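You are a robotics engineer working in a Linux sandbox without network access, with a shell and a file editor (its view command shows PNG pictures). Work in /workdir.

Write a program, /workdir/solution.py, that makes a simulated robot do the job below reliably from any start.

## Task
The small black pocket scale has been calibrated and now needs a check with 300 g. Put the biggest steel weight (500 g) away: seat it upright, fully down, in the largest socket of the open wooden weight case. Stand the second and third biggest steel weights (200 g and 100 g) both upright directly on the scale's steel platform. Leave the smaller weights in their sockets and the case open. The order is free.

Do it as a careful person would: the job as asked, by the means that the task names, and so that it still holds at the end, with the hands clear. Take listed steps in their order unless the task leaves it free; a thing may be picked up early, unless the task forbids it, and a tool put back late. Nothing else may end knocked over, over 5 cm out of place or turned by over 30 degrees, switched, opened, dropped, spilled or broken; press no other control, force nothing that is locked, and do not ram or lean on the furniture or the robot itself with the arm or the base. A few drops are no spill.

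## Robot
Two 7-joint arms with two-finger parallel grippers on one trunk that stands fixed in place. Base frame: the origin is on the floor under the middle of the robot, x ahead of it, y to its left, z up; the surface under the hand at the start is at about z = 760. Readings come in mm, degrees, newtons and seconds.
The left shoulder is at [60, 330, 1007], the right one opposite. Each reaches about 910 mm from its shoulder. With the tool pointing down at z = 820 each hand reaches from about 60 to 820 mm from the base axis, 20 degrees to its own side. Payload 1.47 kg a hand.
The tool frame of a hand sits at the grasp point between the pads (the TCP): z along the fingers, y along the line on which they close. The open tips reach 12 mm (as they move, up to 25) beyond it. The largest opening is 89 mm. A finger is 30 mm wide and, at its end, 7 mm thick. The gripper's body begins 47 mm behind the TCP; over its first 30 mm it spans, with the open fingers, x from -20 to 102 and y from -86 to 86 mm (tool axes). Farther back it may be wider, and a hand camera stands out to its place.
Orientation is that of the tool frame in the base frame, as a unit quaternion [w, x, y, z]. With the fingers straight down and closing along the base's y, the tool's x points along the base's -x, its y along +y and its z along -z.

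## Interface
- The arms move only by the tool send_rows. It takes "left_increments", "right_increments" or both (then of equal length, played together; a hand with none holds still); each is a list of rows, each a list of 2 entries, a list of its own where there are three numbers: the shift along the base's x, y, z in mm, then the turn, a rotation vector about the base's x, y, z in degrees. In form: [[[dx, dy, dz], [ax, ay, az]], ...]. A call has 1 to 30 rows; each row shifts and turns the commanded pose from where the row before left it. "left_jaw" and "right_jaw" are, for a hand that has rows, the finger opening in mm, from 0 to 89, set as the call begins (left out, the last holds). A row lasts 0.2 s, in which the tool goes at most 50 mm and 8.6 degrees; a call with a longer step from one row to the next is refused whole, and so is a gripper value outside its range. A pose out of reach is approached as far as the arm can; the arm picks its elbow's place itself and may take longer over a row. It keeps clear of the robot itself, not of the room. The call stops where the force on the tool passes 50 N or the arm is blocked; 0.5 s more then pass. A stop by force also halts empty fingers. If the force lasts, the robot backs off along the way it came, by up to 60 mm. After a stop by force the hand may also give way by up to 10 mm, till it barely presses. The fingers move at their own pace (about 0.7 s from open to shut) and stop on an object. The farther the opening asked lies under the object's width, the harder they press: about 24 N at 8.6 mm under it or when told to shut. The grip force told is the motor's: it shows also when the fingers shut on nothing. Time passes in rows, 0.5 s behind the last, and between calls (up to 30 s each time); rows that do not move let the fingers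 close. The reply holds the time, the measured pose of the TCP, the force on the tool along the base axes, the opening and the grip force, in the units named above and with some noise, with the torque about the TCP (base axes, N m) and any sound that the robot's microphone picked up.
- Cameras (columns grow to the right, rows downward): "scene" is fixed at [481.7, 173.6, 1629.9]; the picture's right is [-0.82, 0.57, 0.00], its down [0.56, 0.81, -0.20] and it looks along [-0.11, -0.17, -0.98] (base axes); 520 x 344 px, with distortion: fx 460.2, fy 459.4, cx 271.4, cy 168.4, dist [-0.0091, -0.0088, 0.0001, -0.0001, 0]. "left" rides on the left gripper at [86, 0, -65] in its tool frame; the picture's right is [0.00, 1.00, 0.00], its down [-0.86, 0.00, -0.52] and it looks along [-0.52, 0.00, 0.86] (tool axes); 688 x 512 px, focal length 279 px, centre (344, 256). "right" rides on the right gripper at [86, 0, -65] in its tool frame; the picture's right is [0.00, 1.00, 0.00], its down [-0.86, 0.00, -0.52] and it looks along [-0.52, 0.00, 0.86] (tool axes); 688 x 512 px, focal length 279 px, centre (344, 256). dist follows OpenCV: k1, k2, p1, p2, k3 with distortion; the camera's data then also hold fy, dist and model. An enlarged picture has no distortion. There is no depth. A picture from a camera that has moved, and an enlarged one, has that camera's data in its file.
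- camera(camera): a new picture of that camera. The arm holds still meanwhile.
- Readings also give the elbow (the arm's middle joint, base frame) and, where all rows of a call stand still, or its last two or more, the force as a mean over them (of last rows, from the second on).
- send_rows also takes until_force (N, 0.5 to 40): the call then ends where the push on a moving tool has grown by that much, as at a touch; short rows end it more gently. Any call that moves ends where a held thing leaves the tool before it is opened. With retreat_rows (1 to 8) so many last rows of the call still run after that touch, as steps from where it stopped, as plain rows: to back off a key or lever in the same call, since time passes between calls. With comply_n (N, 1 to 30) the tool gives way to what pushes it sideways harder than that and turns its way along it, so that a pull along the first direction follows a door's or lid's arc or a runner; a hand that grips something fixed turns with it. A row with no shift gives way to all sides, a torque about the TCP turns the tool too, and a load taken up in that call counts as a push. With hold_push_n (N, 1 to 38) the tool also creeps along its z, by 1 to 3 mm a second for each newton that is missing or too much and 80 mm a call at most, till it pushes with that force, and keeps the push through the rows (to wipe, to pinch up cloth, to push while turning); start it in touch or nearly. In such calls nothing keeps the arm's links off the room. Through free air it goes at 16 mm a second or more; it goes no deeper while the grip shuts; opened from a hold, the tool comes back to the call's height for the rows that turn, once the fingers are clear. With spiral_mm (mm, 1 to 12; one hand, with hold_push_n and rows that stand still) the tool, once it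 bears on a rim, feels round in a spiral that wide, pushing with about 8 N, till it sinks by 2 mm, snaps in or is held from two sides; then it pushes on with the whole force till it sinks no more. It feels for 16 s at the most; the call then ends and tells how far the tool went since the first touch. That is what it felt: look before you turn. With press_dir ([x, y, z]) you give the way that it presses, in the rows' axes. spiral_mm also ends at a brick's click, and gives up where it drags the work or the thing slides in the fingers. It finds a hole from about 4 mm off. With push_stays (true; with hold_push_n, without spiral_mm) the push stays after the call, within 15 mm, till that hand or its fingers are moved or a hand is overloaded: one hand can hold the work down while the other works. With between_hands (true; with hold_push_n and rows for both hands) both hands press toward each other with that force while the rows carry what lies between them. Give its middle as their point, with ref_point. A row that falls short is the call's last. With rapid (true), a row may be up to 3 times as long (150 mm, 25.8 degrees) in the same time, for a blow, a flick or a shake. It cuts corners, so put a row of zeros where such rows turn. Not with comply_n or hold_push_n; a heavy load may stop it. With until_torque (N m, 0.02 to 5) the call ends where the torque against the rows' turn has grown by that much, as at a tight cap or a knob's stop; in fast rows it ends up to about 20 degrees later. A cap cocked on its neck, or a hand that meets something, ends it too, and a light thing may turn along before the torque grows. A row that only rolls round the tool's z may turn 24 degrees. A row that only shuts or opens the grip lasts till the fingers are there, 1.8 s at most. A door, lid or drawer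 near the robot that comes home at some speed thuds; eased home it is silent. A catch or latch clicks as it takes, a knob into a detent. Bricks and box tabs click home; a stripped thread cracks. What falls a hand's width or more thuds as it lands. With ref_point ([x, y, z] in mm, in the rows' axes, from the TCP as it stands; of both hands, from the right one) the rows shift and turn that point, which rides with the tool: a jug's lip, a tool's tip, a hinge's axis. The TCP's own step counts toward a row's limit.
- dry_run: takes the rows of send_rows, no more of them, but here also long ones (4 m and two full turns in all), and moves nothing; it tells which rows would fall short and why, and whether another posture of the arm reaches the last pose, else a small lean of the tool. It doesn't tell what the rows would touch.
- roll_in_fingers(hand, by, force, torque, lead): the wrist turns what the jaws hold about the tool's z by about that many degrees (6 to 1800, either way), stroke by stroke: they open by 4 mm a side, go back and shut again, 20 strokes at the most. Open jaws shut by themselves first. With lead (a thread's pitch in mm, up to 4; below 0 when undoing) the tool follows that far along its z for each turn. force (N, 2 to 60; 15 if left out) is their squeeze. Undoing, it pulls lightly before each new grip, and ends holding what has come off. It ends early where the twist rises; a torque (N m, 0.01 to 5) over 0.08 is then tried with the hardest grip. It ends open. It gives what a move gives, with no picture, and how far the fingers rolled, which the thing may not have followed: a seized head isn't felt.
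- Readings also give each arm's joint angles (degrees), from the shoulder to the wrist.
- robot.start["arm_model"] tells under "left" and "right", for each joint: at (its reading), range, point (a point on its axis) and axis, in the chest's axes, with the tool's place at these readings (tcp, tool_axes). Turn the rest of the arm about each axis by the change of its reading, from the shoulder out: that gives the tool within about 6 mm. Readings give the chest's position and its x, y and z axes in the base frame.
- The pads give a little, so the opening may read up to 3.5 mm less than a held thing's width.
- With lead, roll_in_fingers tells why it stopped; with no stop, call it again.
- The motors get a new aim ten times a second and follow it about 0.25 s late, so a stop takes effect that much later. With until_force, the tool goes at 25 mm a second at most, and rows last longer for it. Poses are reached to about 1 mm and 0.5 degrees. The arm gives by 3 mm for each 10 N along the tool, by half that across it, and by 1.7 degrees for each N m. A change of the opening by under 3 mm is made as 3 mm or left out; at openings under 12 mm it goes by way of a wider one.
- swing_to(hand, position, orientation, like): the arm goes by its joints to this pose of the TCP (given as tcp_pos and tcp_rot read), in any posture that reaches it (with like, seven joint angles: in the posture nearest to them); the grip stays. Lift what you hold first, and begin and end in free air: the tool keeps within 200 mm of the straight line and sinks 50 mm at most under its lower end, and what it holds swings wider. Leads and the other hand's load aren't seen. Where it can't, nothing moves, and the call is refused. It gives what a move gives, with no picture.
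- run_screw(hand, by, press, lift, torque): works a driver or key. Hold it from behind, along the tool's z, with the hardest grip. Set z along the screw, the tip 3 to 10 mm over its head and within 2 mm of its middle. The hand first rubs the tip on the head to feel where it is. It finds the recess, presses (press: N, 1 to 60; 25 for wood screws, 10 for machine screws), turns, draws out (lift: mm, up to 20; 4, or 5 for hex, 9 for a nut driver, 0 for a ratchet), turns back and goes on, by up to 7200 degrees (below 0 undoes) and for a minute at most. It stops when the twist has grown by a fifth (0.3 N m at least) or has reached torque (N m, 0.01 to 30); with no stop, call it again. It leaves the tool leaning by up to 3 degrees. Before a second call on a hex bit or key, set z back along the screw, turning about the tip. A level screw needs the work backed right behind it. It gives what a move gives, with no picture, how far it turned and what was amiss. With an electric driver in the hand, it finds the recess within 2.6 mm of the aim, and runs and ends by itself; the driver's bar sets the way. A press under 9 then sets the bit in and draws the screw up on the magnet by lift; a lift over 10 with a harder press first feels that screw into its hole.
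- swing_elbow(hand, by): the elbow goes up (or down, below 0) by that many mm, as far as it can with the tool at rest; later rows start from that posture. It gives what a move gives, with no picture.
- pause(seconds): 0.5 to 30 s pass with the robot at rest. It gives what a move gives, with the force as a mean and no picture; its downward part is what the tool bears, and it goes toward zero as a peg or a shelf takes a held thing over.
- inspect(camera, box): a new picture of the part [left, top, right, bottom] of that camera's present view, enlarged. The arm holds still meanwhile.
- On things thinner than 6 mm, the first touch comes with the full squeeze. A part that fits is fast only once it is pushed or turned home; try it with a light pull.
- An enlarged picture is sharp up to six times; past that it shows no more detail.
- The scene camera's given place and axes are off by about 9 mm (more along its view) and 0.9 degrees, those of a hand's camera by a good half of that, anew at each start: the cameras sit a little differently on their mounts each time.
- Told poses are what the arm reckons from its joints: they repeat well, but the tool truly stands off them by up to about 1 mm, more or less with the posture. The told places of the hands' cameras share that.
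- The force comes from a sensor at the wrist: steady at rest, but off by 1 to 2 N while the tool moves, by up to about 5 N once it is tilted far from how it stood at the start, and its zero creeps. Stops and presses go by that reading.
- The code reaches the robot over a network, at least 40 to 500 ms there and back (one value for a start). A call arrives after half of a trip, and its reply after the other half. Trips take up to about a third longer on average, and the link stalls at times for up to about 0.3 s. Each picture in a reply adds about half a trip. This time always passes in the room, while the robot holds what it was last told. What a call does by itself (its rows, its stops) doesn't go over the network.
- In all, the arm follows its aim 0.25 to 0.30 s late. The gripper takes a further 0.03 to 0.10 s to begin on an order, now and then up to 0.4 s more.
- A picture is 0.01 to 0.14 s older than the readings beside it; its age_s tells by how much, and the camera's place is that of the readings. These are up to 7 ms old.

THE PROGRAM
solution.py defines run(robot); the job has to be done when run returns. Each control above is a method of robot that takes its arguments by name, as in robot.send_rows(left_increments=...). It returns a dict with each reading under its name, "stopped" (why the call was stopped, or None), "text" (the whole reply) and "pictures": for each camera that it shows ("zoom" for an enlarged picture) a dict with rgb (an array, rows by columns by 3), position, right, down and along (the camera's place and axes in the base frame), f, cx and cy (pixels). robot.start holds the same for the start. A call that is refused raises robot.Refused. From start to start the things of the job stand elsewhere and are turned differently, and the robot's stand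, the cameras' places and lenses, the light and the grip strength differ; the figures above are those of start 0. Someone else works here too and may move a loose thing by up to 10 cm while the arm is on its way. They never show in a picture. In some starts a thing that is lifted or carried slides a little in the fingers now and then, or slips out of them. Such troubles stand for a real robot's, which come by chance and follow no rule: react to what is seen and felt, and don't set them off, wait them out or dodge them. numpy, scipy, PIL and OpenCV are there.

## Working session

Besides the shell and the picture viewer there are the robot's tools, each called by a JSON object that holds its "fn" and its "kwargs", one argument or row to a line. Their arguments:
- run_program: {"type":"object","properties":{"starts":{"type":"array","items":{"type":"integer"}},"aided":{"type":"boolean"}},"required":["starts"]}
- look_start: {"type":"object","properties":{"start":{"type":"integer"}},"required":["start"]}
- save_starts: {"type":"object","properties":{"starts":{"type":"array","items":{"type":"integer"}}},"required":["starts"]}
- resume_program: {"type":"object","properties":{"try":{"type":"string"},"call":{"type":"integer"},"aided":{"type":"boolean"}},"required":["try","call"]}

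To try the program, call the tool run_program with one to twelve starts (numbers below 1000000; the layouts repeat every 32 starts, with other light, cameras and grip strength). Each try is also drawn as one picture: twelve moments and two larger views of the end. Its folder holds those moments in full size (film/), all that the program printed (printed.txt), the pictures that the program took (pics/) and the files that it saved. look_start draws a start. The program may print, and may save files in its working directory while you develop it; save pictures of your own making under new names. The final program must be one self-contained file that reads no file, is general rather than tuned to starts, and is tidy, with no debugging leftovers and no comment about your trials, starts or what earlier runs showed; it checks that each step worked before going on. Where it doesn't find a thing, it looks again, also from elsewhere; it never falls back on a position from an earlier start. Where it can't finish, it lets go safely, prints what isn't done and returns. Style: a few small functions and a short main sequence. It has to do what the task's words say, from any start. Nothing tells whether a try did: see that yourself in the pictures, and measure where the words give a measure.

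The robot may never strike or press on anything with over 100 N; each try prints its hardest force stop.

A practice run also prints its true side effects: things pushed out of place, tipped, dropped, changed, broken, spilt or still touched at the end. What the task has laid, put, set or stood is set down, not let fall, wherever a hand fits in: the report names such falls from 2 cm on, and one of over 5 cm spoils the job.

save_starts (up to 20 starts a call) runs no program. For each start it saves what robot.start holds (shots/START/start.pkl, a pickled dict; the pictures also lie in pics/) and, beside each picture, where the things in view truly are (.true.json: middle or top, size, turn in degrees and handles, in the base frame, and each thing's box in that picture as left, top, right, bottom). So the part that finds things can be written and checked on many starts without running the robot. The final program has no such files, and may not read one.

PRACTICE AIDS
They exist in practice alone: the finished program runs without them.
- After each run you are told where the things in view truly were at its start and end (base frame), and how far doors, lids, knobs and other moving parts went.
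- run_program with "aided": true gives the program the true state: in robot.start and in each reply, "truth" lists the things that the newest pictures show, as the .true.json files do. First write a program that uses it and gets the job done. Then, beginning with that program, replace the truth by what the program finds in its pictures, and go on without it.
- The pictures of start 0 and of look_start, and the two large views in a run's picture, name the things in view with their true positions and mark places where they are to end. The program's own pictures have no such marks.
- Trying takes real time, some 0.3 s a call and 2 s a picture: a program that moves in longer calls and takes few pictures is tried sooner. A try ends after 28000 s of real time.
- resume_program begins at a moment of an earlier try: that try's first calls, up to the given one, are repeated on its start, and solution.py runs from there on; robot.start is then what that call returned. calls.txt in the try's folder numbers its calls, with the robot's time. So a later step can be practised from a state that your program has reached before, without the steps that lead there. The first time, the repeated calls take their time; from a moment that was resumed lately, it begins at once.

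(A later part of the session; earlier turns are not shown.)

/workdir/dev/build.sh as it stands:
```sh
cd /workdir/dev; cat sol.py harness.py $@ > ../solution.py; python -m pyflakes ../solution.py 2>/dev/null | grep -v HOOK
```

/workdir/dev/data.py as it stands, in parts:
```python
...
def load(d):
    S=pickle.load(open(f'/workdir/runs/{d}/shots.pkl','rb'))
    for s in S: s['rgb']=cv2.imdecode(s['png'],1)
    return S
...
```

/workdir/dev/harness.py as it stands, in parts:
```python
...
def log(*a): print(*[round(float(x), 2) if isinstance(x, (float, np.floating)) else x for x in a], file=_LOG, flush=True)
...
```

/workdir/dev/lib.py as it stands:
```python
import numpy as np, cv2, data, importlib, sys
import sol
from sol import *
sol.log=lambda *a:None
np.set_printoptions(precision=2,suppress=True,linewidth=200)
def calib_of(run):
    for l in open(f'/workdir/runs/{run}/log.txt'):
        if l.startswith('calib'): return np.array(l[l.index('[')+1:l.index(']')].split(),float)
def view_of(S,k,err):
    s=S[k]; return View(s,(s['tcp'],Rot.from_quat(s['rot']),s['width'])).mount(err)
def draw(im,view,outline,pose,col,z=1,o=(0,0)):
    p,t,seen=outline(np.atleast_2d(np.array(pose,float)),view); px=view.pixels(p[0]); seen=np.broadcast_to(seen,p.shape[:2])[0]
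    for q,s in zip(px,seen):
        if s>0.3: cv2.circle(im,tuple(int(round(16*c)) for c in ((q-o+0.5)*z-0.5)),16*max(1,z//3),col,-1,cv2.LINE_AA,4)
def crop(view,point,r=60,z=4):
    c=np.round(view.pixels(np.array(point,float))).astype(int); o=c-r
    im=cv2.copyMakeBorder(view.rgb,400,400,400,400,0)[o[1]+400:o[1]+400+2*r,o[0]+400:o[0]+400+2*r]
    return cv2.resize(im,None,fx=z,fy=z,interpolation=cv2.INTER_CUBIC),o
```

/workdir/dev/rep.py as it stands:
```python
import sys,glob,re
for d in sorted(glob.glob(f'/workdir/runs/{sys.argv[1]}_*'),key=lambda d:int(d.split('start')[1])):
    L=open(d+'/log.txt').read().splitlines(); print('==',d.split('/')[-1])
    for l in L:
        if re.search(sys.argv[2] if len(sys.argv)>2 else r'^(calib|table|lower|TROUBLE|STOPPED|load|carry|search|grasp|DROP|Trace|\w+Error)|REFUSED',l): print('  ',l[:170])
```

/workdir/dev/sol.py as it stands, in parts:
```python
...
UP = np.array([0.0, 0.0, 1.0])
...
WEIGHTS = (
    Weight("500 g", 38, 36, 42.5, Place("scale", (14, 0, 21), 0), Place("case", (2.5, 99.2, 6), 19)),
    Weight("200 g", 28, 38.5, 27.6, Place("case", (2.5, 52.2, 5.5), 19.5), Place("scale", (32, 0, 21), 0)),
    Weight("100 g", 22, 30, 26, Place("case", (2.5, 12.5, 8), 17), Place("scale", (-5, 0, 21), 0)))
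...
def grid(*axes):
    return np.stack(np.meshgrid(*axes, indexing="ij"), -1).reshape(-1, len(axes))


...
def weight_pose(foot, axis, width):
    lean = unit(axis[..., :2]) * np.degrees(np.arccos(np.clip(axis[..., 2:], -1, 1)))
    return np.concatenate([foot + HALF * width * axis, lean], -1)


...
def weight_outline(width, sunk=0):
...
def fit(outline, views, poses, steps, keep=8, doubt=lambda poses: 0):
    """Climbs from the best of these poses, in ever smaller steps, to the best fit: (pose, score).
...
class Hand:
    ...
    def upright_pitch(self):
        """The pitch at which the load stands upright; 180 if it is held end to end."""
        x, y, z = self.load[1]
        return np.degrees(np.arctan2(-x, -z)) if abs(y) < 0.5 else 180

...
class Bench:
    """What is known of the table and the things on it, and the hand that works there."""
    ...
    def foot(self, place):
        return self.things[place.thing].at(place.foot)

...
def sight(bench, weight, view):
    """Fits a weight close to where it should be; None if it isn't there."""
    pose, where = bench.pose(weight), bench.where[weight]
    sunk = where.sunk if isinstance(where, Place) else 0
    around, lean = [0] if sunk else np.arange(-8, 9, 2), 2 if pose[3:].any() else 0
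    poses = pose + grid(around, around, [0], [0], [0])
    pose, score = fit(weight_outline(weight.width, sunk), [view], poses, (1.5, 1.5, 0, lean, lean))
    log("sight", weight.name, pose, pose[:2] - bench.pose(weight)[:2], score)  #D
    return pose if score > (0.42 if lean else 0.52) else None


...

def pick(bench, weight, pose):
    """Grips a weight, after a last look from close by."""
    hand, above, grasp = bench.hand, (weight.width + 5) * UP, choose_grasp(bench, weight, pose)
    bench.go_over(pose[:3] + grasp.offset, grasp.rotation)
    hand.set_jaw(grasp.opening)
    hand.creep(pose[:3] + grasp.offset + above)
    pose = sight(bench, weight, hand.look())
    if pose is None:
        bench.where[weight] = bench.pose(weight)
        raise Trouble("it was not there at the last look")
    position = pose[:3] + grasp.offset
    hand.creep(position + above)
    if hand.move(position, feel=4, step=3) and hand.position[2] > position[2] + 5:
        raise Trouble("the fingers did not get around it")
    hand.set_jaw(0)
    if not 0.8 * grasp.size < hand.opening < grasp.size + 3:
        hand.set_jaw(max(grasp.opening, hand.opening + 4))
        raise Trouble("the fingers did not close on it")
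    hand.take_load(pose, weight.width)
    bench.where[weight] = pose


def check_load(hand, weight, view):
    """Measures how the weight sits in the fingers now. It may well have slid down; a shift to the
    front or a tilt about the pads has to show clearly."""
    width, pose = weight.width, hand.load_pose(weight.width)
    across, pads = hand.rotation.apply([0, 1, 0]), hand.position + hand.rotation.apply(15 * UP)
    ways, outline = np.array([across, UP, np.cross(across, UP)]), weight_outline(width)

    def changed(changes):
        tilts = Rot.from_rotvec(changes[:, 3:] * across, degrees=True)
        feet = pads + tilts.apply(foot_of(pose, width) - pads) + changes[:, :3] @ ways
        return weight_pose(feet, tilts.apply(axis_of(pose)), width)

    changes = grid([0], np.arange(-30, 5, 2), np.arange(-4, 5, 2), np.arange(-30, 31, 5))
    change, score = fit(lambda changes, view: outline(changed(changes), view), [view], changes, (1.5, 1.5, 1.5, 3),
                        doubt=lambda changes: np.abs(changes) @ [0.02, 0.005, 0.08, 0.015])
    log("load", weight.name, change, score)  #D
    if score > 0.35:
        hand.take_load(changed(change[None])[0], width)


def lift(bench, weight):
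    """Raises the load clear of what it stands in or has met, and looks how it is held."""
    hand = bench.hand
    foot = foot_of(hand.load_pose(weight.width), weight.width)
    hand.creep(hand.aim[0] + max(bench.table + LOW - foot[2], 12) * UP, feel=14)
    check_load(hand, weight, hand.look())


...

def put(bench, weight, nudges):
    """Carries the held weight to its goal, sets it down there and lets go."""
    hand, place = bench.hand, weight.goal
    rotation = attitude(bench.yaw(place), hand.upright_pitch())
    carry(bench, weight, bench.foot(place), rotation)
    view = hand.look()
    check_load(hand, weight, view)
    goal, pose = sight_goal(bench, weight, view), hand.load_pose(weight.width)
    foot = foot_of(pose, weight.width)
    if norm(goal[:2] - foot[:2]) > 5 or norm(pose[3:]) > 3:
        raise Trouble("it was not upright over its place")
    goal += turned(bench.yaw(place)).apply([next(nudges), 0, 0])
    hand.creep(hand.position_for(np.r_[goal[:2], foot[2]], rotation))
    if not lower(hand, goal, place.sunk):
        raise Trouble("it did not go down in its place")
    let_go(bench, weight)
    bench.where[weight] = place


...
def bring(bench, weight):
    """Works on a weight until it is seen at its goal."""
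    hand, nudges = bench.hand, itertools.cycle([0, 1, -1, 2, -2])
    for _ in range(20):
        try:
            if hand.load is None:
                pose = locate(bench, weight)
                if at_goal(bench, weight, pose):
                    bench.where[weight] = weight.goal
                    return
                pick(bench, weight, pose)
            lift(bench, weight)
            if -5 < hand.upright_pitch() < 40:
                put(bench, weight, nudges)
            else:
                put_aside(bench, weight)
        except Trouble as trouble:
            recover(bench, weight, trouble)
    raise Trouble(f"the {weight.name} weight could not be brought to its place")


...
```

```bash
cd /workdir/dev; python rep.py 018 '^(table|lower|TROUBLE|STOPPED|load|carry|search|grasp|DROP|Trace|\w+Error)|REFUSED|swing'
```

```text
== 018_start7
        11.4 swing l [379.6, 230.0, 1099.8] F [0.1, 0.1, 0.1] w 88.8 J 53 -43 -21 132 -23 77 -141 {'position': [380.0, 230.0, 1100.0], 'like': [60, -25, -22, 115, -10, 88, -
   table left 15 [569.82 323.69 760.68  -0.22] 1.37
   grasp 2.5 [-15.    -0.24   0.  ] [-3.88  0.02 27.19] 52 38
   load 500 g [ 0.   -0.59  0.36 -0.8 ] 0.78
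   carry 37.9 0
   load 500 g [0.16 0.22 0.   0.  ] 0.66
   lower [ 0.38 -0.88 -0.32]
   load 200 g [-0.29  0.06  0.   -0.23] 0.9
   carry 37.67 2
   load 200 g [ 0.57  0.35  0.42 -1.16] 0.75
   lower [0.33 0.53 0.21]
   search 100 g [673.6   90.7  800.21  30.2   -0.14] 0.53
   grasp 2.5 [ 0.   -0.26  0.  ] [ 5.23 -0.02 23.99] 36 22
   TROUBLE 100 g it was not there at the last look
   search 100 g [571.59  66.67 786.86   0.96  -1.72] 0.61
   load 100 g [-0.07 -0.16  0.   -0.75] 0.72
   carry 38.46 2
   load 100 g [-0.53  0.33  0.    0.02] 0.71
   lower [ 0.35 -0.73  0.23]
== 018_start10
        10.6 swing l [380.5, 230.2, 1100.5] F [-0.2, -0.1, -0.2] w 88.8 J 53 -43 -21 132 -24 77 -141 {'position': [380.0, 230.0, 1100.0], 'like': [60, -25, -22, 115, -10, 88
   table left 15 [569.82 245.12 760.59  -0.17] 1.4
   grasp 2.5 [-15.   -0.2   0. ] [-3.88  0.01 27.19] 52 38
   load 500 g [-0.23  0.15  0.4   0.12] 0.83
   carry 37.85 0
   TROUBLE 500 g it slipped in the fingers
   load 500 g [ -0.05 -19.25   0.    -0.46] 0.52
   carry 33.8 0
   load 500 g [ 0.57 -1.02  0.   -1.67] 0.77
   lower [ 1.31 -0.37 19.48]
   TROUBLE 500 g it did not go down in its place
   load 500 g [-0.13 -0.39  0.    0.  ] 0.83
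   carry 37.52 0
   load 500 g [0.33 0.17 0.   0.  ] 0.82
   lower [-0.14 -0.   18.83]
   TROUBLE 500 g it did not go down in its place
   load 500 g [-0.71  0.19  0.01  0.  ] 0.83
   carry 38.32 0
   load 500 g [-0.16  0.1   0.    0.  ] 0.85
   lower [-0.06  0.31 19.31]
   TROUBLE 500 g it did not go down in its place
   load 500 g [ 0.27 -0.19  0.    0.  ] 0.86
   carry 37.33 0
   load 500 g [ 0.15 -0.32  0.   -0.03] 0.86
   lower [ 0.42  0.17 18.41]
   TROUBLE 500 g it did not go down in its place
   load 500 g [-0.23  0.11  0.    0.  ] 0.82
   carry 38.22 0
   load 500 g [0.11 0.38 0.   0.06] 0.85
   lower [-0.32 -0.47 19.31]
   TROUBLE 500 g it did not go down in its place
   load 500 g [-0.07 -0.5   0.   -0.03] 0.85
   carry 37.7 0
   load 500 g [ 0.18  0.59 -0.   -0.02] 0.85
   lower [ 0.08  0.36 19.3 ]
   TROUBLE 500 g it did not go down in its place
   load 500 g [-0.16 -0.37  0.    0.08] 0.85
   carry 37.85 0
   load 500 g [ 0.   -0.29  0.    0.  ] 0.85
   lower [ 0.01 -0.16 18.65]
   TROUBLE 500 g it did not go down in its place
   load 500 g [0.07 0.29 0.   0.  ] 0.83
   carry 38.05 0
   load 500 g [ 0.    0.21  0.   -0.08] 0.83
   lower [-0.28  0.29 19.06]
   TROUBLE 500 g it did not go down in its place
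   load 500 g [-0.43 -0.42  0.    0.  ] 0.83
   carry 37.35 0
   load 500 g [0.45 0.58 0.   0.  ] 0.84
   lower [-0.46 -0.23 19.11]
   TROUBLE 500 g it did not go down in its place
   load 500 g [-0.03 -0.31  0.    0.23] 0.82
   carry 37.9 0
   load 500 g [ 0.   -0.18  0.    0.  ] 0.82
   lower [ 0.49  0.26 19.21]
   TROUBLE 500 g it did not go down in its place
   load 500 g [0.14 0.   0.   0.  ] 0.84
   carry 37.72 0
   load 500 g [ 0.2 -0.1  0.   0. ] 0.83
   lower [-0.18  0.11 18.72]
   TROUBLE 500 g it did not go down in its place
   load 500 g [-0.19  0.31  0.    0.01] 0.82
   carry 38.04 0
   load 500 g [0. 0. 0. 0.] 0.83
   lower [-0.22 -0.16 18.93]
   TROUBLE 500 g it did not go down in its place
   load 500 g [-0.09 -0.24  0.    0.12] 0.84
   carry 37.49 0
   load 500 g [ 0.04  0.47  0.   -0.03] 0.82
   lower [-0.04 -0.07 19.28]
   TROUBLE 500 g it did not go down in its place
   load 500 g [-0.06 -0.41  0.    0.  ] 0.85
   carry 37.88 0
   load 500 g [ 0.04 -0.22  0.    0.03] 0.84
   lower [ 0.19 -0.02 18.56]
   TROUBLE 500 g it did not go down in its place
   load 500 g [-0.14  0.68  0.   -0.01] 0.8
   carry 37.83 0
   load 500 g [0.   0.04 0.   0.11] 0.82
   lower [ 0.21  0.23 19.47]
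   TROUBLE 500 g it did not go down in its place
   load 500 g [ 0.03 -0.46  0.    0.  ] 0.83
   carry 37.91 0
   load 500 g [ 0.12 -0.29  0.   -0.02] 0.83
   lower [ 0.09 -0.21 18.41]
   TROUBLE 500 g it did not go down in its place
   load 500 g [-0.04  0.47  0.    0.45] 0.78
   carry 38.99 0
   load 500 g [-0.3  -0.24  0.    0.  ] 0.8
   lower [-0.23  0.14 18.79]
   TROUBLE 500 g it did not go down in its place
   load 500 g [0.04 0.47 0.   0.03] 0.85
   carry 37.96 0
   load 500 g [0.14 0.17 0.   0.12] 0.85
   lower [ 0.49  0.02 19.53]
   TROUBLE 500 g it did not go down in its place
   load 500 g [-0.13 -0.05  0.    0.  ] 0.86
   carry 37.98 0
   load 500 g [ 0.   -0.12  0.    0.06] 0.86
   lower [ 0.09 -0.08 18.77]
   TROUBLE 500 g it did not go down in its place
   STOPPED the 500 g weight could not be brought to its place
   carry 39.77 0
   load 500 g [ 0.14 -0.33  0.    0.66] 0.83
   lower [-0.49 -0.4  -0.06]
== 018_start30
   table left 15 [520.34 139.03 760.63   0.08] 1.34
   grasp 2.5 [-15.   0.   0.] [-3.88  0.   27.19] 52 38
   load 500 g [-0.68  0.1   0.24 -0.38] 0.8
   carry 37.8 0
   load 500 g [ 0.03 -1.74 -0.03  0.05] 0.88
   lower [-0.17  0.23 19.53]
   TROUBLE 500 g it did not go down in its place
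   load 500 g [ 0.04 -0.1   0.    0.78] 0.87
   carry 38.05 0
   load 500 g [ 0.04 -0.29 -0.03  0.18] 0.86
   lower [-0.71 -0.39 -0.7 ]
   load 200 g [-0.26  0.31  0.   -0.61] 1.05
   carry 37.92 2
   load 200 g [ 0.16  0.21  0.01 -0.58] 0.92
   lower [-0.67  0.37  0.59]
   load 100 g [-0.56  0.2   0.   -0.1 ] 0.81
   carry 38.21 2
   load 100 g [-0.07 -0.24  0.01 -0.03] 0.88
   lower [-0.19  0.14 -0.25]
```

```bash
cd /workdir/dev; cut -c1-200 ../runs/018_start10/log.txt | sed -n '36,110p' | sed 's/J [-0-9 ]*//'; grep -n "sight 100" ../runs/018_start7/log.txt; grep -h "^sight" ../runs/01[68]*/log.txt | awk '{print $2,$NF}' | sort | awk '{a[$1]=a[$1]" "$2} END{for(k in a)print k,a[k]}'
```

```text
     35.7 send_ l [580.2, 245.0, 935.7] F [-0.1, -0.5, 0.0] w 69.9 {'left_jaw': 70} 
     37.0 send_ l [580.3, 245.1, 935.7] F [-0.2, -0.3, -0.2] w 51.9 {'left_jaw': 52.0} 
     39.7 send_ l [579.9, 244.8, 884.4] F [-0.1, -0.4, 0.2] w 51.9 {'until_force': 6} 
   look 7
sight 500 g [583.82 244.95 814.65   0.     0.  ] [-0.14 -0.13] 1.01
     40.9 send_ l [579.9, 244.9, 884.7] F [0.0, -0.4, 0.1] w 51.9 {'until_force': 6} 
     44.6 send_ l [580.2, 244.9, 840.9] F [-0.1, -0.1, -0.1] w 51.9 {'until_force': 4} 
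     46.0 send_ l [580.3, 244.8, 841.2] F [-0.2, -0.6, 0.0] w 38.1 {'left_jaw': 0.0} 
     47.4 send_ l [579.3, 245.4, 857.9] F [0.1, -0.1, -4.9] w 38.1 {'until_force': 14} 
      TRUE calibration weight [583. 246. 831.] -90.0 0
   look 8
load 500 g [-0.23  0.15  0.4   0.12] 0.83
carry 37.85 0
     49.5 send_ l [579.2, 227.6, 860.5] F [-0.8, 0.7, -0.1] w 33.9 {'until_force': 6} stopped in row 3 (left hand): the force on the tool changed by as much as w
      TRUE calibration weight [582. 229. 815.] -88.0 3
TROUBLE 500 g it slipped in the fingers
     50.7 send_ l [579.7, 227.1, 873.1] F [-0.2, -0.4, -5.0] w 33.9 {'until_force': 14} 
      TRUE calibration weight [583. 229. 827.] -88.0 3
   look 9
load 500 g [ -0.05 -19.25   0.    -0.46] 0.52
carry 33.8 0
     57.8 send_ l [569.9, 72.9, 873.1] F [-0.4, 0.1, -4.8] w 33.6 {'until_force': 6} 
      TRUE calibration weight [572.  74. 826.] -87.0 1
     58.8 send_ l [569.7, 73.3, 877.0] F [-0.3, -0.2, -4.8] w 33.6 {'until_force': 6} 
      TRUE calibration weight [572.  74. 830.] -87.0 1
   look 10
load 500 g [ 0.57 -1.02  0.   -1.67] 0.77
find case [569.57 -25.11 760.59  -0.13] 0.81
rim [-0.03 -0.14] 1.19
     60.3 send_ l [567.9, 73.7, 876.8] F [-0.2, -0.2, -5.0] w 33.6 {'until_force': 6} 
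      TRUE calibration weight [570.  75. 830.] -87.0 1
     61.4 send_ l [567.0, 73.1, 867.9] F [-0.2, -0.1, -4.7] w 33.6 {'until_force': 3} 
      TRUE calibration weight [570.  74. 821.] -87.0 1
     63.3 send_ l [568.0, 73.2, 865.8] F [0.1, -0.3, -3.1] w 33.6 {'until_force': 3} stopped in row 6 (left hand): the force on the tool changed by as much as w
      TRUE calibration weight [571.  74. 819.] -87.0 1
lower [ 1.31 -0.37 19.48]
TROUBLE 500 g it did not go down in its place
     64.5 send_ l [567.6, 73.4, 878.2] F [-0.3, 0.0, -5.1] w 33.6 {'until_force': 14} 
      TRUE calibration weight [570.  74. 832.] -87.0 1
   look 11
load 500 g [-0.13 -0.39  0.    0.  ] 0.83
carry 37.52 0
     65.7 send_ l [569.0, 73.4, 878.6] F [-0.2, -0.3, -4.8] w 33.6 {'until_force': 6} 
      TRUE calibration weight [570.  74. 832.] -87.0 3
   look 12
load 500 g [0.33 0.17 0.   0.  ] 0.82
find case [569.63 -25.09 760.59  -0.09] 0.75
rim [-0.09 -0.22] 1.11
     67.3 send_ l [569.2, 74.2, 878.6] F [-0.2, 0.0, -4.9] w 33.6 {'until_force': 6} 
     68.4 send_ l [569.6, 73.9, 868.2] F [-0.2, -0.4, -4.6] w 33.6 {'until_force': 3} 
      TRUE calibration weight [570.  75. 821.] -87.0 3
     70.5 send_ l [569.8, 73.3, 865.5] F [-0.4, -0.1, -2.9] w 33.6 {'until_force': 3} stopped in row 7 (left hand): the force on the tool changed by as much as w
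      TRUE calibration weight [570.  74. 819.] -87.0 3
lower [-0.14 -0.   18.83]
TROUBLE 500 g it did not go down in its place
     71.8 send_ l [569.1, 74.0, 878.8] F [-0.4, 0.1, -5.1] w 33.6 {'until_force': 14} 
      TRUE calibration weight [570.  75. 832.] -87.0 3
   look 13
load 500 g [-0.71  0.19  0.01  0.  ] 0.83
carry 38.32 0
   look 14
load 500 g [-0.16  0.1   0.    0.  ] 0.85
find case [569.61 -25.42 760.59  -0.1 ] 0.79
rim [ 0.07 -0.21] 1.12
     73.9 send_ l [568.5, 74.2, 879.2] F [-0.4, 0.0, -4.9] w 33.6 {'until_force': 6} 
     75.1 send_ l [568.3, 74.4, 868.5] F [-0.4, -0.2, -5.0] w 33.6 {'until_force': 3} 
      TRUE calibration weight [569.  75. 822.] -87.0 3
     77.0 send_ l [568.3, 74.3, 865.7] F [-0.3, -0.1, -3.0] w 33.6 {'until_force': 3} stopped in row 7 (left hand): the force on the tool changed by as much as w
      TRUE calibration weight [569.  75. 819.] -87.0 3
lower [-0.06  0.31 19.31]
TROUBLE 500 g it did not go down in its place
     78.2 send_ l [568.1, 74.6, 877.9] F [-0.4, 0.0, -5.0] w 33.6 {'until_force': 14} 
      TRUE calibration weight [569.  75. 831.] -87.0 3
   look 15
load 500 g [ 0.27 -0.19  0.    0.  ] 0.86
112:sight 100 g [571.27  66.05 787.82   0.     0.  ] [-0.21  0.73] 0.52
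128:sight 100 g [681.37  90.23 800.21  34.77  -3.41] [ 7.76 -0.47] 0.2
145:sight 100 g [571.28  66.27 787.82   0.     0.  ] [-0.34  0.86] 0.73
176:sight 100 g [564.88 323.12 800.82   0.     0.  ] [ 0.15 -0.52] 0.71
188:sight 100 g [564.99 323.33 800.82   0.     0.  ] [ 0.25 -0.6 ] 0.69
100  0.2 0.52 0.53 0.57 0.59 0.6 0.6 0.61 0.62 0.63 0.63 0.63 0.64 0.65 0.68 0.68 0.69 0.71 0.73 0.74 0.74 0.75 0.75 0.75 0.76 0.79 0.8 0.8 0.81 0.82 0.82 0.82 0.83 0.85 0.88 0.94
200  0.54 0.55 0.55 0.61 0.63 0.64 0.64 0.65 0.66 0.66 0.68 0.69 0.71 0.71 0.74 0.74 0.75 0.75 0.76 0.77 0.77 0.77 0.78 0.78 0.79 0.8 0.84 0.84 0.85 0.86 0.91 0.91 0.93 0.95 1.03
500  0.33 0.34 0.34 0.5 0.61 0.62 0.64 0.64 0.64 0.65 0.66 0.67 0.68 0.68 0.7 0.7 0.7 0.71 0.72 0.73 0.73 0.74 0.74 0.77 0.8 0.85 0.86 0.87 0.89 0.89 0.89 0.89 0.89 0.91 0.92 0.93 0.98 1.0 1.01 1.01 1.01 1.04 1.08 1.09 1.1
```

```bash
cd /workdir/dev; cat >> lib.py <<'EOF'
import glob,re
NAMES={38:'calibration weight',28:'two hundred gram weight',22:'hundred gram weight'}
class FakeRobot:
    start={f'{s}_{k}':v for s in('left','right') for k,v in(('tcp_pos',[0,0,0]),('tcp_rot',[0,0,1,0]),('grip_width',80),('joint angles',[0]*7))}
def events(run):
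    """yields (line, look index, state) for each log line"""
    b=Bench(FakeRobot()); k=-1
    for l in open(f'/workdir/runs/{run}/log.txt'):
        l=l.rstrip()
        if l.startswith('   look'): k=int(l.split()[1])
        vec=lambda: np.array(l[l.index('[')+1:l.index(']')].split(),float)
        if l.startswith('find'):
            t=b.things[l.split()[1]]
            if float(l.split()[-1])>t.least_score: t.pose=vec()
        if l.startswith('table'): b.table=vec()[2]; b.things['scale'].pose=vec(); b.things['case'].pose[2]=b.table
        yield l,k,b
EOF
cat > t15.py <<'EOF'
from lib import *
import collections
R=collections.defaultdict(list)
for d in sorted(glob.glob('/workdir/runs/01[568]_*')):
    run=d.split('/')[-1]; S=data.load(run); err=calib_of(run); ready=False; seen=set()
    for l,k,b in events(run):
        if l.startswith('table'): ready=True
        if ready and l.startswith('sight') and k not in seen:
            seen.add(k); v=view_of(S,k,err); T=S[k]['truth']; high=S[k]['tcp'][2]>920
            for w in WEIGHTS:
                for nm,p in(('home',w.home),('goal',w.goal)):
                    pose=weight_pose(b.foot(p),UP,w.width)
                    if norm(pose[:2]-S[k]['tcp'][:2]-[34*high,0])>(55 if high else 12): continue
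                    there=norm(T[NAMES[w.width]]['c']-pose[:3])<6
                    other=any(norm(T[n]['c'][:2]-pose[:2])<25 for D,n in NAMES.items() if D!=w.width)
                    if other and not there: continue
                    around=[0] if p.sunk else np.arange(-8,9,2)
                    q,s=fit(weight_outline(w.width,p.sunk),[v],pose+grid(around,around,[0],[0],[0]),(1.5,1.5,0,0,0))
                    R[w.name,nm,'high' if high else 'low',bool(there)].append(round(float(s),2))
for k in sorted(R): print(k,len(R[k]),sorted(R[k])[:12] if k[3] else sorted(R[k])[::-1][:12])
EOF
python t15.py
```

```text
('100 g', 'goal', 'high', False) 11 [0.4, 0.38, 0.37, 0.37, 0.36, 0.34, 0.33, 0.31, 0.31, 0.31, 0.29]
('100 g', 'goal', 'high', True) 30 [0.6, 0.62, 0.63, 0.64, 0.65, 0.69, 0.71, 0.71, 0.74, 0.74, 0.74, 0.78]
('100 g', 'home', 'high', True) 23 [0.51, 0.51, 0.53, 0.56, 0.58, 0.59, 0.6, 0.6, 0.6, 0.6, 0.63, 0.63]
('100 g', 'home', 'low', True) 11 [0.68, 0.68, 0.73, 0.75, 0.75, 0.75, 0.76, 0.79, 0.81, 0.94, 0.95]
('200 g', 'goal', 'high', True) 41 [0.54, 0.61, 0.61, 0.61, 0.62, 0.63, 0.65, 0.65, 0.66, 0.69, 0.69, 0.71]
('200 g', 'home', 'high', False) 22 [0.39, 0.36, 0.35, 0.35, 0.35, 0.35, 0.35, 0.34, 0.34, 0.34, 0.34, 0.34]
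('200 g', 'home', 'high', True) 22 [0.51, 0.55, 0.55, 0.56, 0.6, 0.61, 0.61, 0.63, 0.64, 0.65, 0.65, 0.66]
('200 g', 'home', 'low', True) 11 [0.77, 0.78, 0.78, 0.78, 0.79, 0.8, 0.85, 0.86, 0.87, 0.91, 0.95]
('500 g', 'goal', 'high', True) 32 [0.61, 0.62, 0.62, 0.64, 0.64, 0.65, 0.66, 0.66, 0.67, 0.68, 0.68, 0.69]
('500 g', 'home', 'high', True) 13 [0.77, 0.8, 0.84, 0.87, 0.88, 0.89, 0.89, 0.89, 0.91, 0.92, 1.04, 1.09]
('500 g', 'home', 'low', False) 1 [0.19]
('500 g', 'home', 'low', True) 13 [0.85, 0.86, 0.89, 0.93, 0.98, 1.0, 1.01, 1.01, 1.01, 1.01, 1.04, 1.08]
```

```bash
cd /workdir/dev; python - <<'EOF'
s=open('sol.py').read()
def rep(a,b,n=1):
    global s
    assert s.count(a)==n,(s.count(a),a)
    s=s.replace(a,b)
rep("return pose if score > (0.42 if lean else 0.52) else None","return pose if score > 0.44 else None")
rep("doubt=lambda changes: np.abs(changes) @ [0.02, 0.005, 0.08, 0.015])","doubt=lambda c: np.abs(c) @ [0, 0.005, 0.015, 0.003] + 0.12 * c[:, 2:].any(1))")
rep("def put(bench, weight, nudges):","def put(bench, weight, nudge):")
rep("[next(nudges), 0, 0]","[nudge, 0, 0]")
rep("hand, nudges = bench.hand, itertools.cycle([0, 1, -1, 2, -2])","hand, nudges = bench.hand, []")
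rep('''                pick(bench, weight, pose)
            lift(bench, weight)
            if -5 < hand.upright_pitch() < 40:
                put(bench, weight, nudges)
''','''                pick(bench, weight, pose)
                nudges = [0, 1, -1]
            lift(bench, weight)
            if nudges and -5 < hand.upright_pitch() < 40:
                put(bench, weight, nudges.pop(0))
''')
open('sol.py','w').write(s)
EOF
sh build.sh drop.py
```

```text
(no output)
```

{"fn": "run_program", "kwargs": {
  "starts": [8,12,3,16],
  "aided": true
}}

```text
start 8: the program ran to its end; ended at 847 s after 518 calls; force stops 0; side effects: weight tipped; picture: runs/019_start8/film.png
truly, at the start (base frame, mm): calibration weight middle [584.0, 92.0, 814.0], turned -90.0 degrees; five hundred gram socket top [573.0, -79.0, 766.0], turned -90.0 degrees; two hundred gram weight middle [573.0, -126.0, 790.0], turned -109.0 degrees; pocket scale platform top [584.0, 92.0, 781.0], turned -90.0 degrees; hundred gram weight middle [573.0, -165.0, 788.0], turned -98.0 degrees; case hook middle [531.0, -161.0, 775.0], turned to 70.0 degrees (shut 0.0, open 70.0); fifty gram weight middle [573.0, -199.0, 787.0], turned -87.0 degrees; tare key middle [521.0, 72.0, 779.0], slid to -0.0 (shut 0.0, open 1.0); twenty gram weight middle [573.0, -229.0, 787.0], turned -76.0 degrees; weight case middle [570.0, -178.0, 773.0], turned -90.0 degrees; weight case lid middle [641.0, -178.0, 820.0], turned to 92.0 degrees (shut 0.0, open 92.0); twenty gram weight middle [573.0, -256.0, 787.0], turned -65.0 degrees; ten gram weight middle [573.0, -282.0, 787.0], turned -54.0 degrees; pocket scale middle [570.0, 92.0, 771.0], turned -90.0 degrees
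truly, at the end (base frame, mm): calibration weight middle [572.0, -79.0, 799.0], turned 135.0 degrees; five hundred gram socket top [572.0, -79.0, 766.0], turned -90.0 degrees; two hundred gram weight middle [603.0, 92.0, 806.0], turned -113.0 degrees; pocket scale platform top [584.0, 92.0, 781.0], turned -90.0 degrees; hundred gram weight middle [432.0, -172.0, 771.0], turned 32.0 degrees; weight case lid middle [640.0, -178.0, 820.0], turned to 92.0 degrees (shut 0.0, open 92.0); fifty gram weight middle [573.0, -200.0, 787.0], turned -87.0 degrees; twenty gram weight middle [573.0, -229.0, 787.0], turned -76.0 degrees; weight case middle [570.0, -178.0, 773.0], turned -90.0 degrees; case hook middle [531.0, -161.0, 775.0], turned to 70.0 degrees (shut 0.0, open 70.0); twenty gram weight middle [573.0, -256.0, 787.0], turned -65.0 degrees; ten gram weight middle [573.0, -282.0, 787.0], turned -54.0 degrees; tester slider middle [695.0, -237.0, 777.0], slid to 0.0 (shut 0.0, open 20.0); battery tester middle [716.0, -270.0, 770.0], turned -90.0 degrees; power key middle [534.0, 73.0, 780.0], slid to -0.0 (shut 0.0, open 1.0); tare key middle [521.0, 73.0, 780.0], slid to -0.0 (shut 0.0, open 1.0)
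truly, parts that move: case hook turns from 0 (shut) to 70 (open) degrees: 70 at the start, 70 to 70 on the way, 70 at the end; tare key slides from 0 (shut) to 1 (open) mm: -0 at the start, -0 to -0 on the way, -0 at the end; weight case lid turns from 0 (shut) to 92 (open) degrees: 92 at the start, 92 to 92 on the way, 92 at the end; tester slider slides from 0 (shut) to 20 (open) mm: 0 at the start, 0 to 0 on the way, 0 at the end; power key slides from 0 (shut) to 1 (open) mm: -0 at the start, -0 to -0 on the way, -0 at the end; mode key slides from 0 (shut) to 1 (open) mm: -0 at the start, -0 to -0 on the way, -0 at the end; right work table drawer slides from 0 (shut) to 661 (open) mm: 0 at the start, 0 to 0 on the way, 0 at the end; tester needle turns from -44 (shut) to 46 (open) degrees: -44 at the start, -44 to -44 on the way, -44 at the end
The 500 g weight: it slipped in the fingers.
The 500 g weight: it was not there at the last look.
The 500 g weight: it did not go down in its place.
The 500 g weight: it slipped in the fingers.
The 500 g weight: it was not there at the last look.
The 500 g weight: it did not go down in its place.
The 500 g weight: it did not go down in its place.
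The 500 g weight: it did not go down in its place.
The 200 g weight: it slipped in the fingers.
The 200 g weight: it slipped in the fingers.
The 100 g weight: it slipped in the fingers.
The 100 g weight: it was not there at the last look.
The 100 g weight: it was not there at the last look.
The 100 g weight: the fingers did not close on it.
The 100 g weight: it was not there at the last look.
The 100 g weight: the fingers did not get around it.
The 100 g weight: the fingers find no room around it.
The 100 g weight: the fingers did not get around it.
The 100 g weight: the fingers find no room around it.
The 100 g weight: the fingers did not get around it.
The 100 g weight: the fingers find no room around it.
The 100 g weight: the fingers did not get around it.
The 100 g weight: the fingers find no room around it.
The 100 g weight: the fingers did not get around it.
The 100 g weight: it was not there at the last look.
The 100 g weight: the fingers did not get around it.
The 100 g weight: the fingers find no room around it.
The 100 g weight: the fingers find no room around it.
The 100 g weight: it was not there at the last look.
The 100 g weight: it was not there at the last look.
Stopped: the 100 g weight could not be brought to its place.
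Not in place: the 100 g weight.

start 12: the program ran to its end; ended at 574 s after 563 calls; force stops 0; side effects: weight tipped; picture: runs/019_start12/film.png
truly, at the start (base frame, mm): calibration weight middle [584.0, 230.0, 814.0], turned -90.0 degrees; five hundred gram socket top [573.0, 59.0, 766.0], turned -90.0 degrees; two hundred gram weight middle [573.0, 12.0, 790.0], turned -109.0 degrees; pocket scale platform top [584.0, 230.0, 781.0], turned -90.0 degrees; hundred gram weight middle [573.0, -28.0, 788.0], turned -98.0 degrees; weight case lid middle [641.0, -40.0, 820.0], turned to 92.0 degrees (shut 0.0, open 92.0); twenty gram weight middle [573.0, -91.0, 787.0], turned -76.0 degrees; fifty gram weight middle [573.0, -62.0, 787.0], turned -87.0 degrees; twenty gram weight middle [573.0, -118.0, 787.0], turned -65.0 degrees; ten gram weight middle [573.0, -144.0, 787.0], turned -54.0 degrees; case hook middle [531.0, -23.0, 775.0], turned to 70.0 degrees (shut 0.0, open 70.0); weight case middle [570.0, -40.0, 773.0], turned -90.0 degrees; tare key middle [521.0, 210.0, 780.0], slid to -0.0 (shut 0.0, open 1.0); mode key middle [528.0, 210.0, 779.0], slid to -0.0 (shut 0.0, open 1.0); power key middle [534.0, 210.0, 779.0], slid to -0.0 (shut 0.0, open 1.0); pocket scale middle [570.0, 230.0, 771.0], turned -90.0 degrees
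truly, at the end (base frame, mm): calibration weight middle [573.0, 58.0, 799.0], turned -4.0 degrees; five hundred gram socket top [573.0, 59.0, 766.0], turned -90.0 degrees; two hundred gram weight middle [645.0, 107.0, 774.0], turned -50.0 degrees; pocket scale platform top [584.0, 230.0, 781.0], turned -90.0 degrees; hundred gram weight middle [573.0, -28.0, 788.0], turned -98.0 degrees; weight case lid middle [640.0, -40.0, 821.0], turned to 91.0 degrees (shut 0.0, open 92.0); power key middle [534.0, 210.0, 780.0], slid to -0.0 (shut 0.0, open 1.0); mode key middle [528.0, 210.0, 780.0], slid to -0.0 (shut 0.0, open 1.0); pocket scale middle [570.0, 230.0, 771.0], turned -90.0 degrees; case hook middle [531.0, -23.0, 775.0], turned to 70.0 degrees (shut 0.0, open 70.0); fifty gram weight middle [573.0, -62.0, 787.0], turned -87.0 degrees; weight case middle [570.0, -40.0, 773.0], turned -90.0 degrees; twenty gram weight middle [573.0, -91.0, 787.0], turned -76.0 degrees; twenty gram weight middle [573.0, -118.0, 787.0], turned -65.0 degrees; woven mat middle [830.0, 80.0, 761.0], its own corners [[665.0, 310.0, 761.0], [665.0, -150.0, 761.0], [995.0, -150.0, 761.0], [995.0, 310.0, 761.0]], 100% lying open; ten gram weight middle [573.0, -144.0, 787.0], turned -54.0 degrees
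truly, parts that move: weight case lid turns from 0 (shut) to 92 (open) degrees: 92 at the start, 90.9 to 92 on the way, 91 at the end; case hook turns from 0 (shut) to 70 (open) degrees: 70 at the start, 70 to 70 on the way, 70 at the end; tare key slides from 0 (shut) to 1 (open) mm: -0 at the start, -0 to -0 on the way, -0 at the end; mode key slides from 0 (shut) to 1 (open) mm: -0 at the start, -0 to -0 on the way, -0 at the end; power key slides from 0 (shut) to 1 (open) mm: -0 at the start, -0 to -0 on the way, -0 at the end; tester slider slides from 0 (shut) to 20 (open) mm: 0 at the start, 0 to 0 on the way, 0 at the end
The 500 g weight: it slipped in the fingers.
The 500 g weight: it slipped in the fingers.
The 500 g weight: it did not go down in its place.
The 200 g weight: it slipped in the fingers.
The 200 g weight: it was not there at the last look.
The 200 g weight: it was not there at the last look.
The 200 g weight: it was not there at the last look.
The 200 g weight: the fingers find no room around it.
The 200 g weight: the fingers find no room around it.
The 200 g weight: the fingers find no room around it.
The 200 g weight: the fingers find no room around it.
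The 200 g weight: the fingers find no room around it.
The 200 g weight: the fingers find no room around it.
The 200 g weight: it was not there at the last look.
The 200 g weight: the fingers find no room around it.
The 200 g weight: the fingers did not close on it.
The 200 g weight: the fingers did not close on it.
The 200 g weight: the fingers find no room around it.
The 200 g weight: the fingers find no room around it.
The 200 g weight: it was not there at the last look.
The 200 g weight: the fingers did not close on it.
The 200 g weight: the fingers find no room around it.
The 200 g weight: the fingers find no room around it.
Stopped: the 200 g weight could not be brought to its place.
Not in place: the 200 g weight, the 100 g weight.

start 3: the program ran to its end; ended at 725 s after 458 calls; force stops 0; side effects: weight tipped; weight on the floor; weight was dropped, not set down; picture: runs/019_start3/film.png
truly, at the start (base frame, mm): calibration weight middle [452.0, 100.0, 814.0], turned -90.0 degrees; five hundred gram socket top [441.0, -71.0, 766.0], turned -90.0 degrees; two hundred gram weight middle [441.0, -118.0, 790.0], turned -109.0 degrees; pocket scale platform top [452.0, 100.0, 781.0], turned -90.0 degrees; hundred gram weight middle [441.0, -157.0, 788.0], turned -98.0 degrees; weight case lid middle [509.0, -170.0, 820.0], turned to 92.0 degrees (shut 0.0, open 92.0); fifty gram weight middle [441.0, -191.0, 787.0], turned -87.0 degrees; case hook middle [399.0, -153.0, 775.0], turned to 70.0 degrees (shut 0.0, open 70.0); twenty gram weight middle [441.0, -221.0, 787.0], turned -76.0 degrees; twenty gram weight middle [441.0, -248.0, 787.0], turned -65.0 degrees; weight case middle [438.0, -170.0, 773.0], turned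 -90.0 degrees; tare key middle [389.0, 80.0, 779.0], slid to -0.0 (shut 0.0, open 1.0); mode key middle [396.0, 80.0, 779.0], slid to -0.0 (shut 0.0, open 1.0); power key middle [402.0, 80.0, 779.0], slid to -0.0 (shut 0.0, open 1.0); ten gram weight middle [441.0, -274.0, 787.0], turned -54.0 degrees; pocket scale middle [438.0, 100.0, 771.0], turned -90.0 degrees
truly, at the end (base frame, mm): calibration weight middle [441.0, -70.0, 799.0], turned 118.0 degrees; five hundred gram socket top [441.0, -71.0, 766.0], turned -90.0 degrees; two hundred gram weight middle [470.0, 102.0, 806.0], turned 145.0 degrees; pocket scale platform top [452.0, 100.0, 781.0], turned -90.0 degrees; hundred gram weight middle [698.0, -137.0, 11.0], turned -83.0 degrees; power key middle [402.0, 80.0, 779.0], slid to -0.0 (shut 0.0, open 1.0); mode key middle [396.0, 80.0, 779.0], slid to -0.0 (shut 0.0, open 1.0); pocket scale middle [438.0, 100.0, 771.0], turned -90.0 degrees; tare key middle [389.0, 80.0, 780.0], slid to -0.0 (shut 0.0, open 1.0); weight case lid middle [509.0, -170.0, 820.0], turned to 92.0 degrees (shut 0.0, open 92.0); case hook middle [399.0, -153.0, 775.0], turned to 70.0 degrees (shut 0.0, open 70.0); weight case middle [438.0, -170.0, 773.0], turned -90.0 degrees; fifty gram weight middle [441.0, -191.0, 787.0], turned -87.0 degrees; twenty gram weight middle [441.0, -221.0, 787.0], turned -76.0 degrees; twenty gram weight middle [441.0, -248.0, 787.0], turned -65.0 degrees; ten gram weight middle [441.0, -274.0, 787.0], turned -54.0 degrees
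truly, parts that move: weight case lid turns from 0 (shut) to 92 (open) degrees: 92 at the start, 92 to 92 on the way, 92 at the end; case hook turns from 0 (shut) to 70 (open) degrees: 70 at the start, 70 to 70 on the way, 70 at the end; tare key slides from 0 (shut) to 1 (open) mm: -0 at the start, -0 to -0 on the way, -0 at the end; mode key slides from 0 (shut) to 1 (open) mm: -0 at the start, -0 to -0 on the way, -0 at the end; power key slides from 0 (shut) to 1 (open) mm: -0 at the start, -0 to -0 on the way, -0 at the end; tester slider slides from 0 (shut) to 20 (open) mm: 0 at the start, 0 to 0 on the way, 0 at the end; right work table drawer slides from 0 (shut) to 661 (open) mm: 0 at the start, 0 to 0 on the way, 0 at the end
The 500 g weight: it slipped in the fingers.
The 500 g weight: it was not there at the last look.
The 500 g weight: it slipped in the fingers.
The 500 g weight: the case was not where it had been.
The 200 g weight: it slipped in the fingers.
The 100 g weight: it slipped in the fingers.
The 100 g weight: it was not there at the last look.
The 100 g weight: it was not there at the last look.
The 100 g weight: the fingers find no room around it.
The 100 g weight: it was not there at the last look.
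The 100 g weight: the fingers find no room around it.
The 100 g weight: it was not there at the last look.
The 100 g weight: it was not there at the last look.
The 100 g weight: it was not there at the last look.
The 100 g weight: it was not there at the last look.
The 100 g weight: it was not there at the last look.
The 100 g weight: it was not there at the last look.
The 100 g weight: it was not there at the last look.
The 100 g weight: it was not there at the last look.
The 100 g weight: it was not there at the last look.
The 100 g weight: it was not there at the last look.
The 100 g weight: it was not there at the last look.
The 100 g weight: the fingers find no room around it.
The 100 g weight: it was not there at the last look.
The 100 g weight: it was not there at the last look.
Stopped: the 100 g weight could not be brought to its place.
Not in place: the 100 g weight.

start 16: the program ran to its end; ended at 460 s after 265 calls; force stops 0; side effects: none; picture: runs/019_start16/film.png
truly, at the start (base frame, mm): calibration weight middle [684.0, 80.0, 814.0], turned -90.0 degrees; five hundred gram socket top [673.0, -91.0, 766.0], turned -90.0 degrees; two hundred gram weight middle [673.0, -138.0, 790.0], turned -109.0 degrees; pocket scale platform top [684.0, 80.0, 781.0], turned -90.0 degrees; hundred gram weight middle [673.0, -177.0, 788.0], turned -98.0 degrees; pocket scale middle [670.0, 80.0, 771.0], turned -90.0 degrees
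truly, at the end (base frame, mm): calibration weight middle [676.0, -89.0, 799.0], turned -118.0 degrees; five hundred gram socket top [677.0, -88.0, 766.0], turned -91.0 degrees; two hundred gram weight middle [676.0, -136.0, 790.0], turned -110.0 degrees; pocket scale platform top [684.0, 80.0, 781.0], turned -90.0 degrees; hundred gram weight middle [675.0, -175.0, 788.0], turned -99.0 degrees; weight case lid middle [742.0, -188.0, 820.0], turned to 92.0 degrees (shut 0.0, open 92.0); case hook middle [634.0, -169.0, 775.0], turned to 70.0 degrees (shut 0.0, open 70.0); fifty gram weight middle [675.0, -209.0, 787.0], turned -88.0 degrees; weight case middle [672.0, -187.0, 773.0], turned -91.0 degrees; twenty gram weight middle [674.0, -239.0, 787.0], turned -77.0 degrees; power key middle [634.0, 60.0, 780.0], slid to -0.0 (shut 0.0, open 1.0); mode key middle [628.0, 60.0, 780.0], slid to -0.0 (shut 0.0, open 1.0); tare key middle [621.0, 60.0, 780.0], slid to -0.0 (shut 0.0, open 1.0); twenty gram weight middle [674.0, -266.0, 787.0], turned -66.0 degrees; pocket scale middle [670.0, 80.0, 771.0], turned -90.0 degrees; ten gram weight middle [673.0, -292.0, 787.0], turned -55.0 degrees
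truly, parts that move: case hook turns from 0 (shut) to 70 (open) degrees: 70 at the start, 70 to 70 on the way, 70 at the end; weight case lid turns from 0 (shut) to 92 (open) degrees: 92 at the start, 92 to 92 on the way, 92 at the end; tare key slides from 0 (shut) to 1 (open) mm: -0 at the start, -0 to -0 on the way, -0 at the end; mode key slides from 0 (shut) to 1 (open) mm: -0 at the start, -0 to -0 on the way, -0 at the end; power key slides from 0 (shut) to 1 (open) mm: -0 at the start, -0 to -0 on the way, -0 at the end; right work table drawer slides from 0 (shut) to 661 (open) mm: 0 at the start, 0 to 0 on the way, 0 at the end
The 500 g weight: it slipped in the fingers.
The 500 g weight: it was not there at the last look.
The 500 g weight: it was not there at the last look.
The 500 g weight: it was not there at the last look.
The 500 g weight: it was not there at the last look.
The 500 g weight: it was not there at the last look.
The 500 g weight: it slipped in the fingers.
The 500 g weight: the fingers find no room around it.
The 500 g weight: the arm fell short.
The 500 g weight: the arm fell short.
The 500 g weight: the arm fell short.
The 500 g weight: the arm fell short.
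The 500 g weight: the arm fell short.
The 500 g weight: the arm fell short.
The 500 g weight: it was not upright over its place.
The 500 g weight: it did not go down in its place.
The 500 g weight: it did not go down in its place.
The 500 g weight: it did not go down in its place.
Stopped: the 500 g weight could not be brought to its place.
Not in place: the 200 g weight, the 100 g weight.
```

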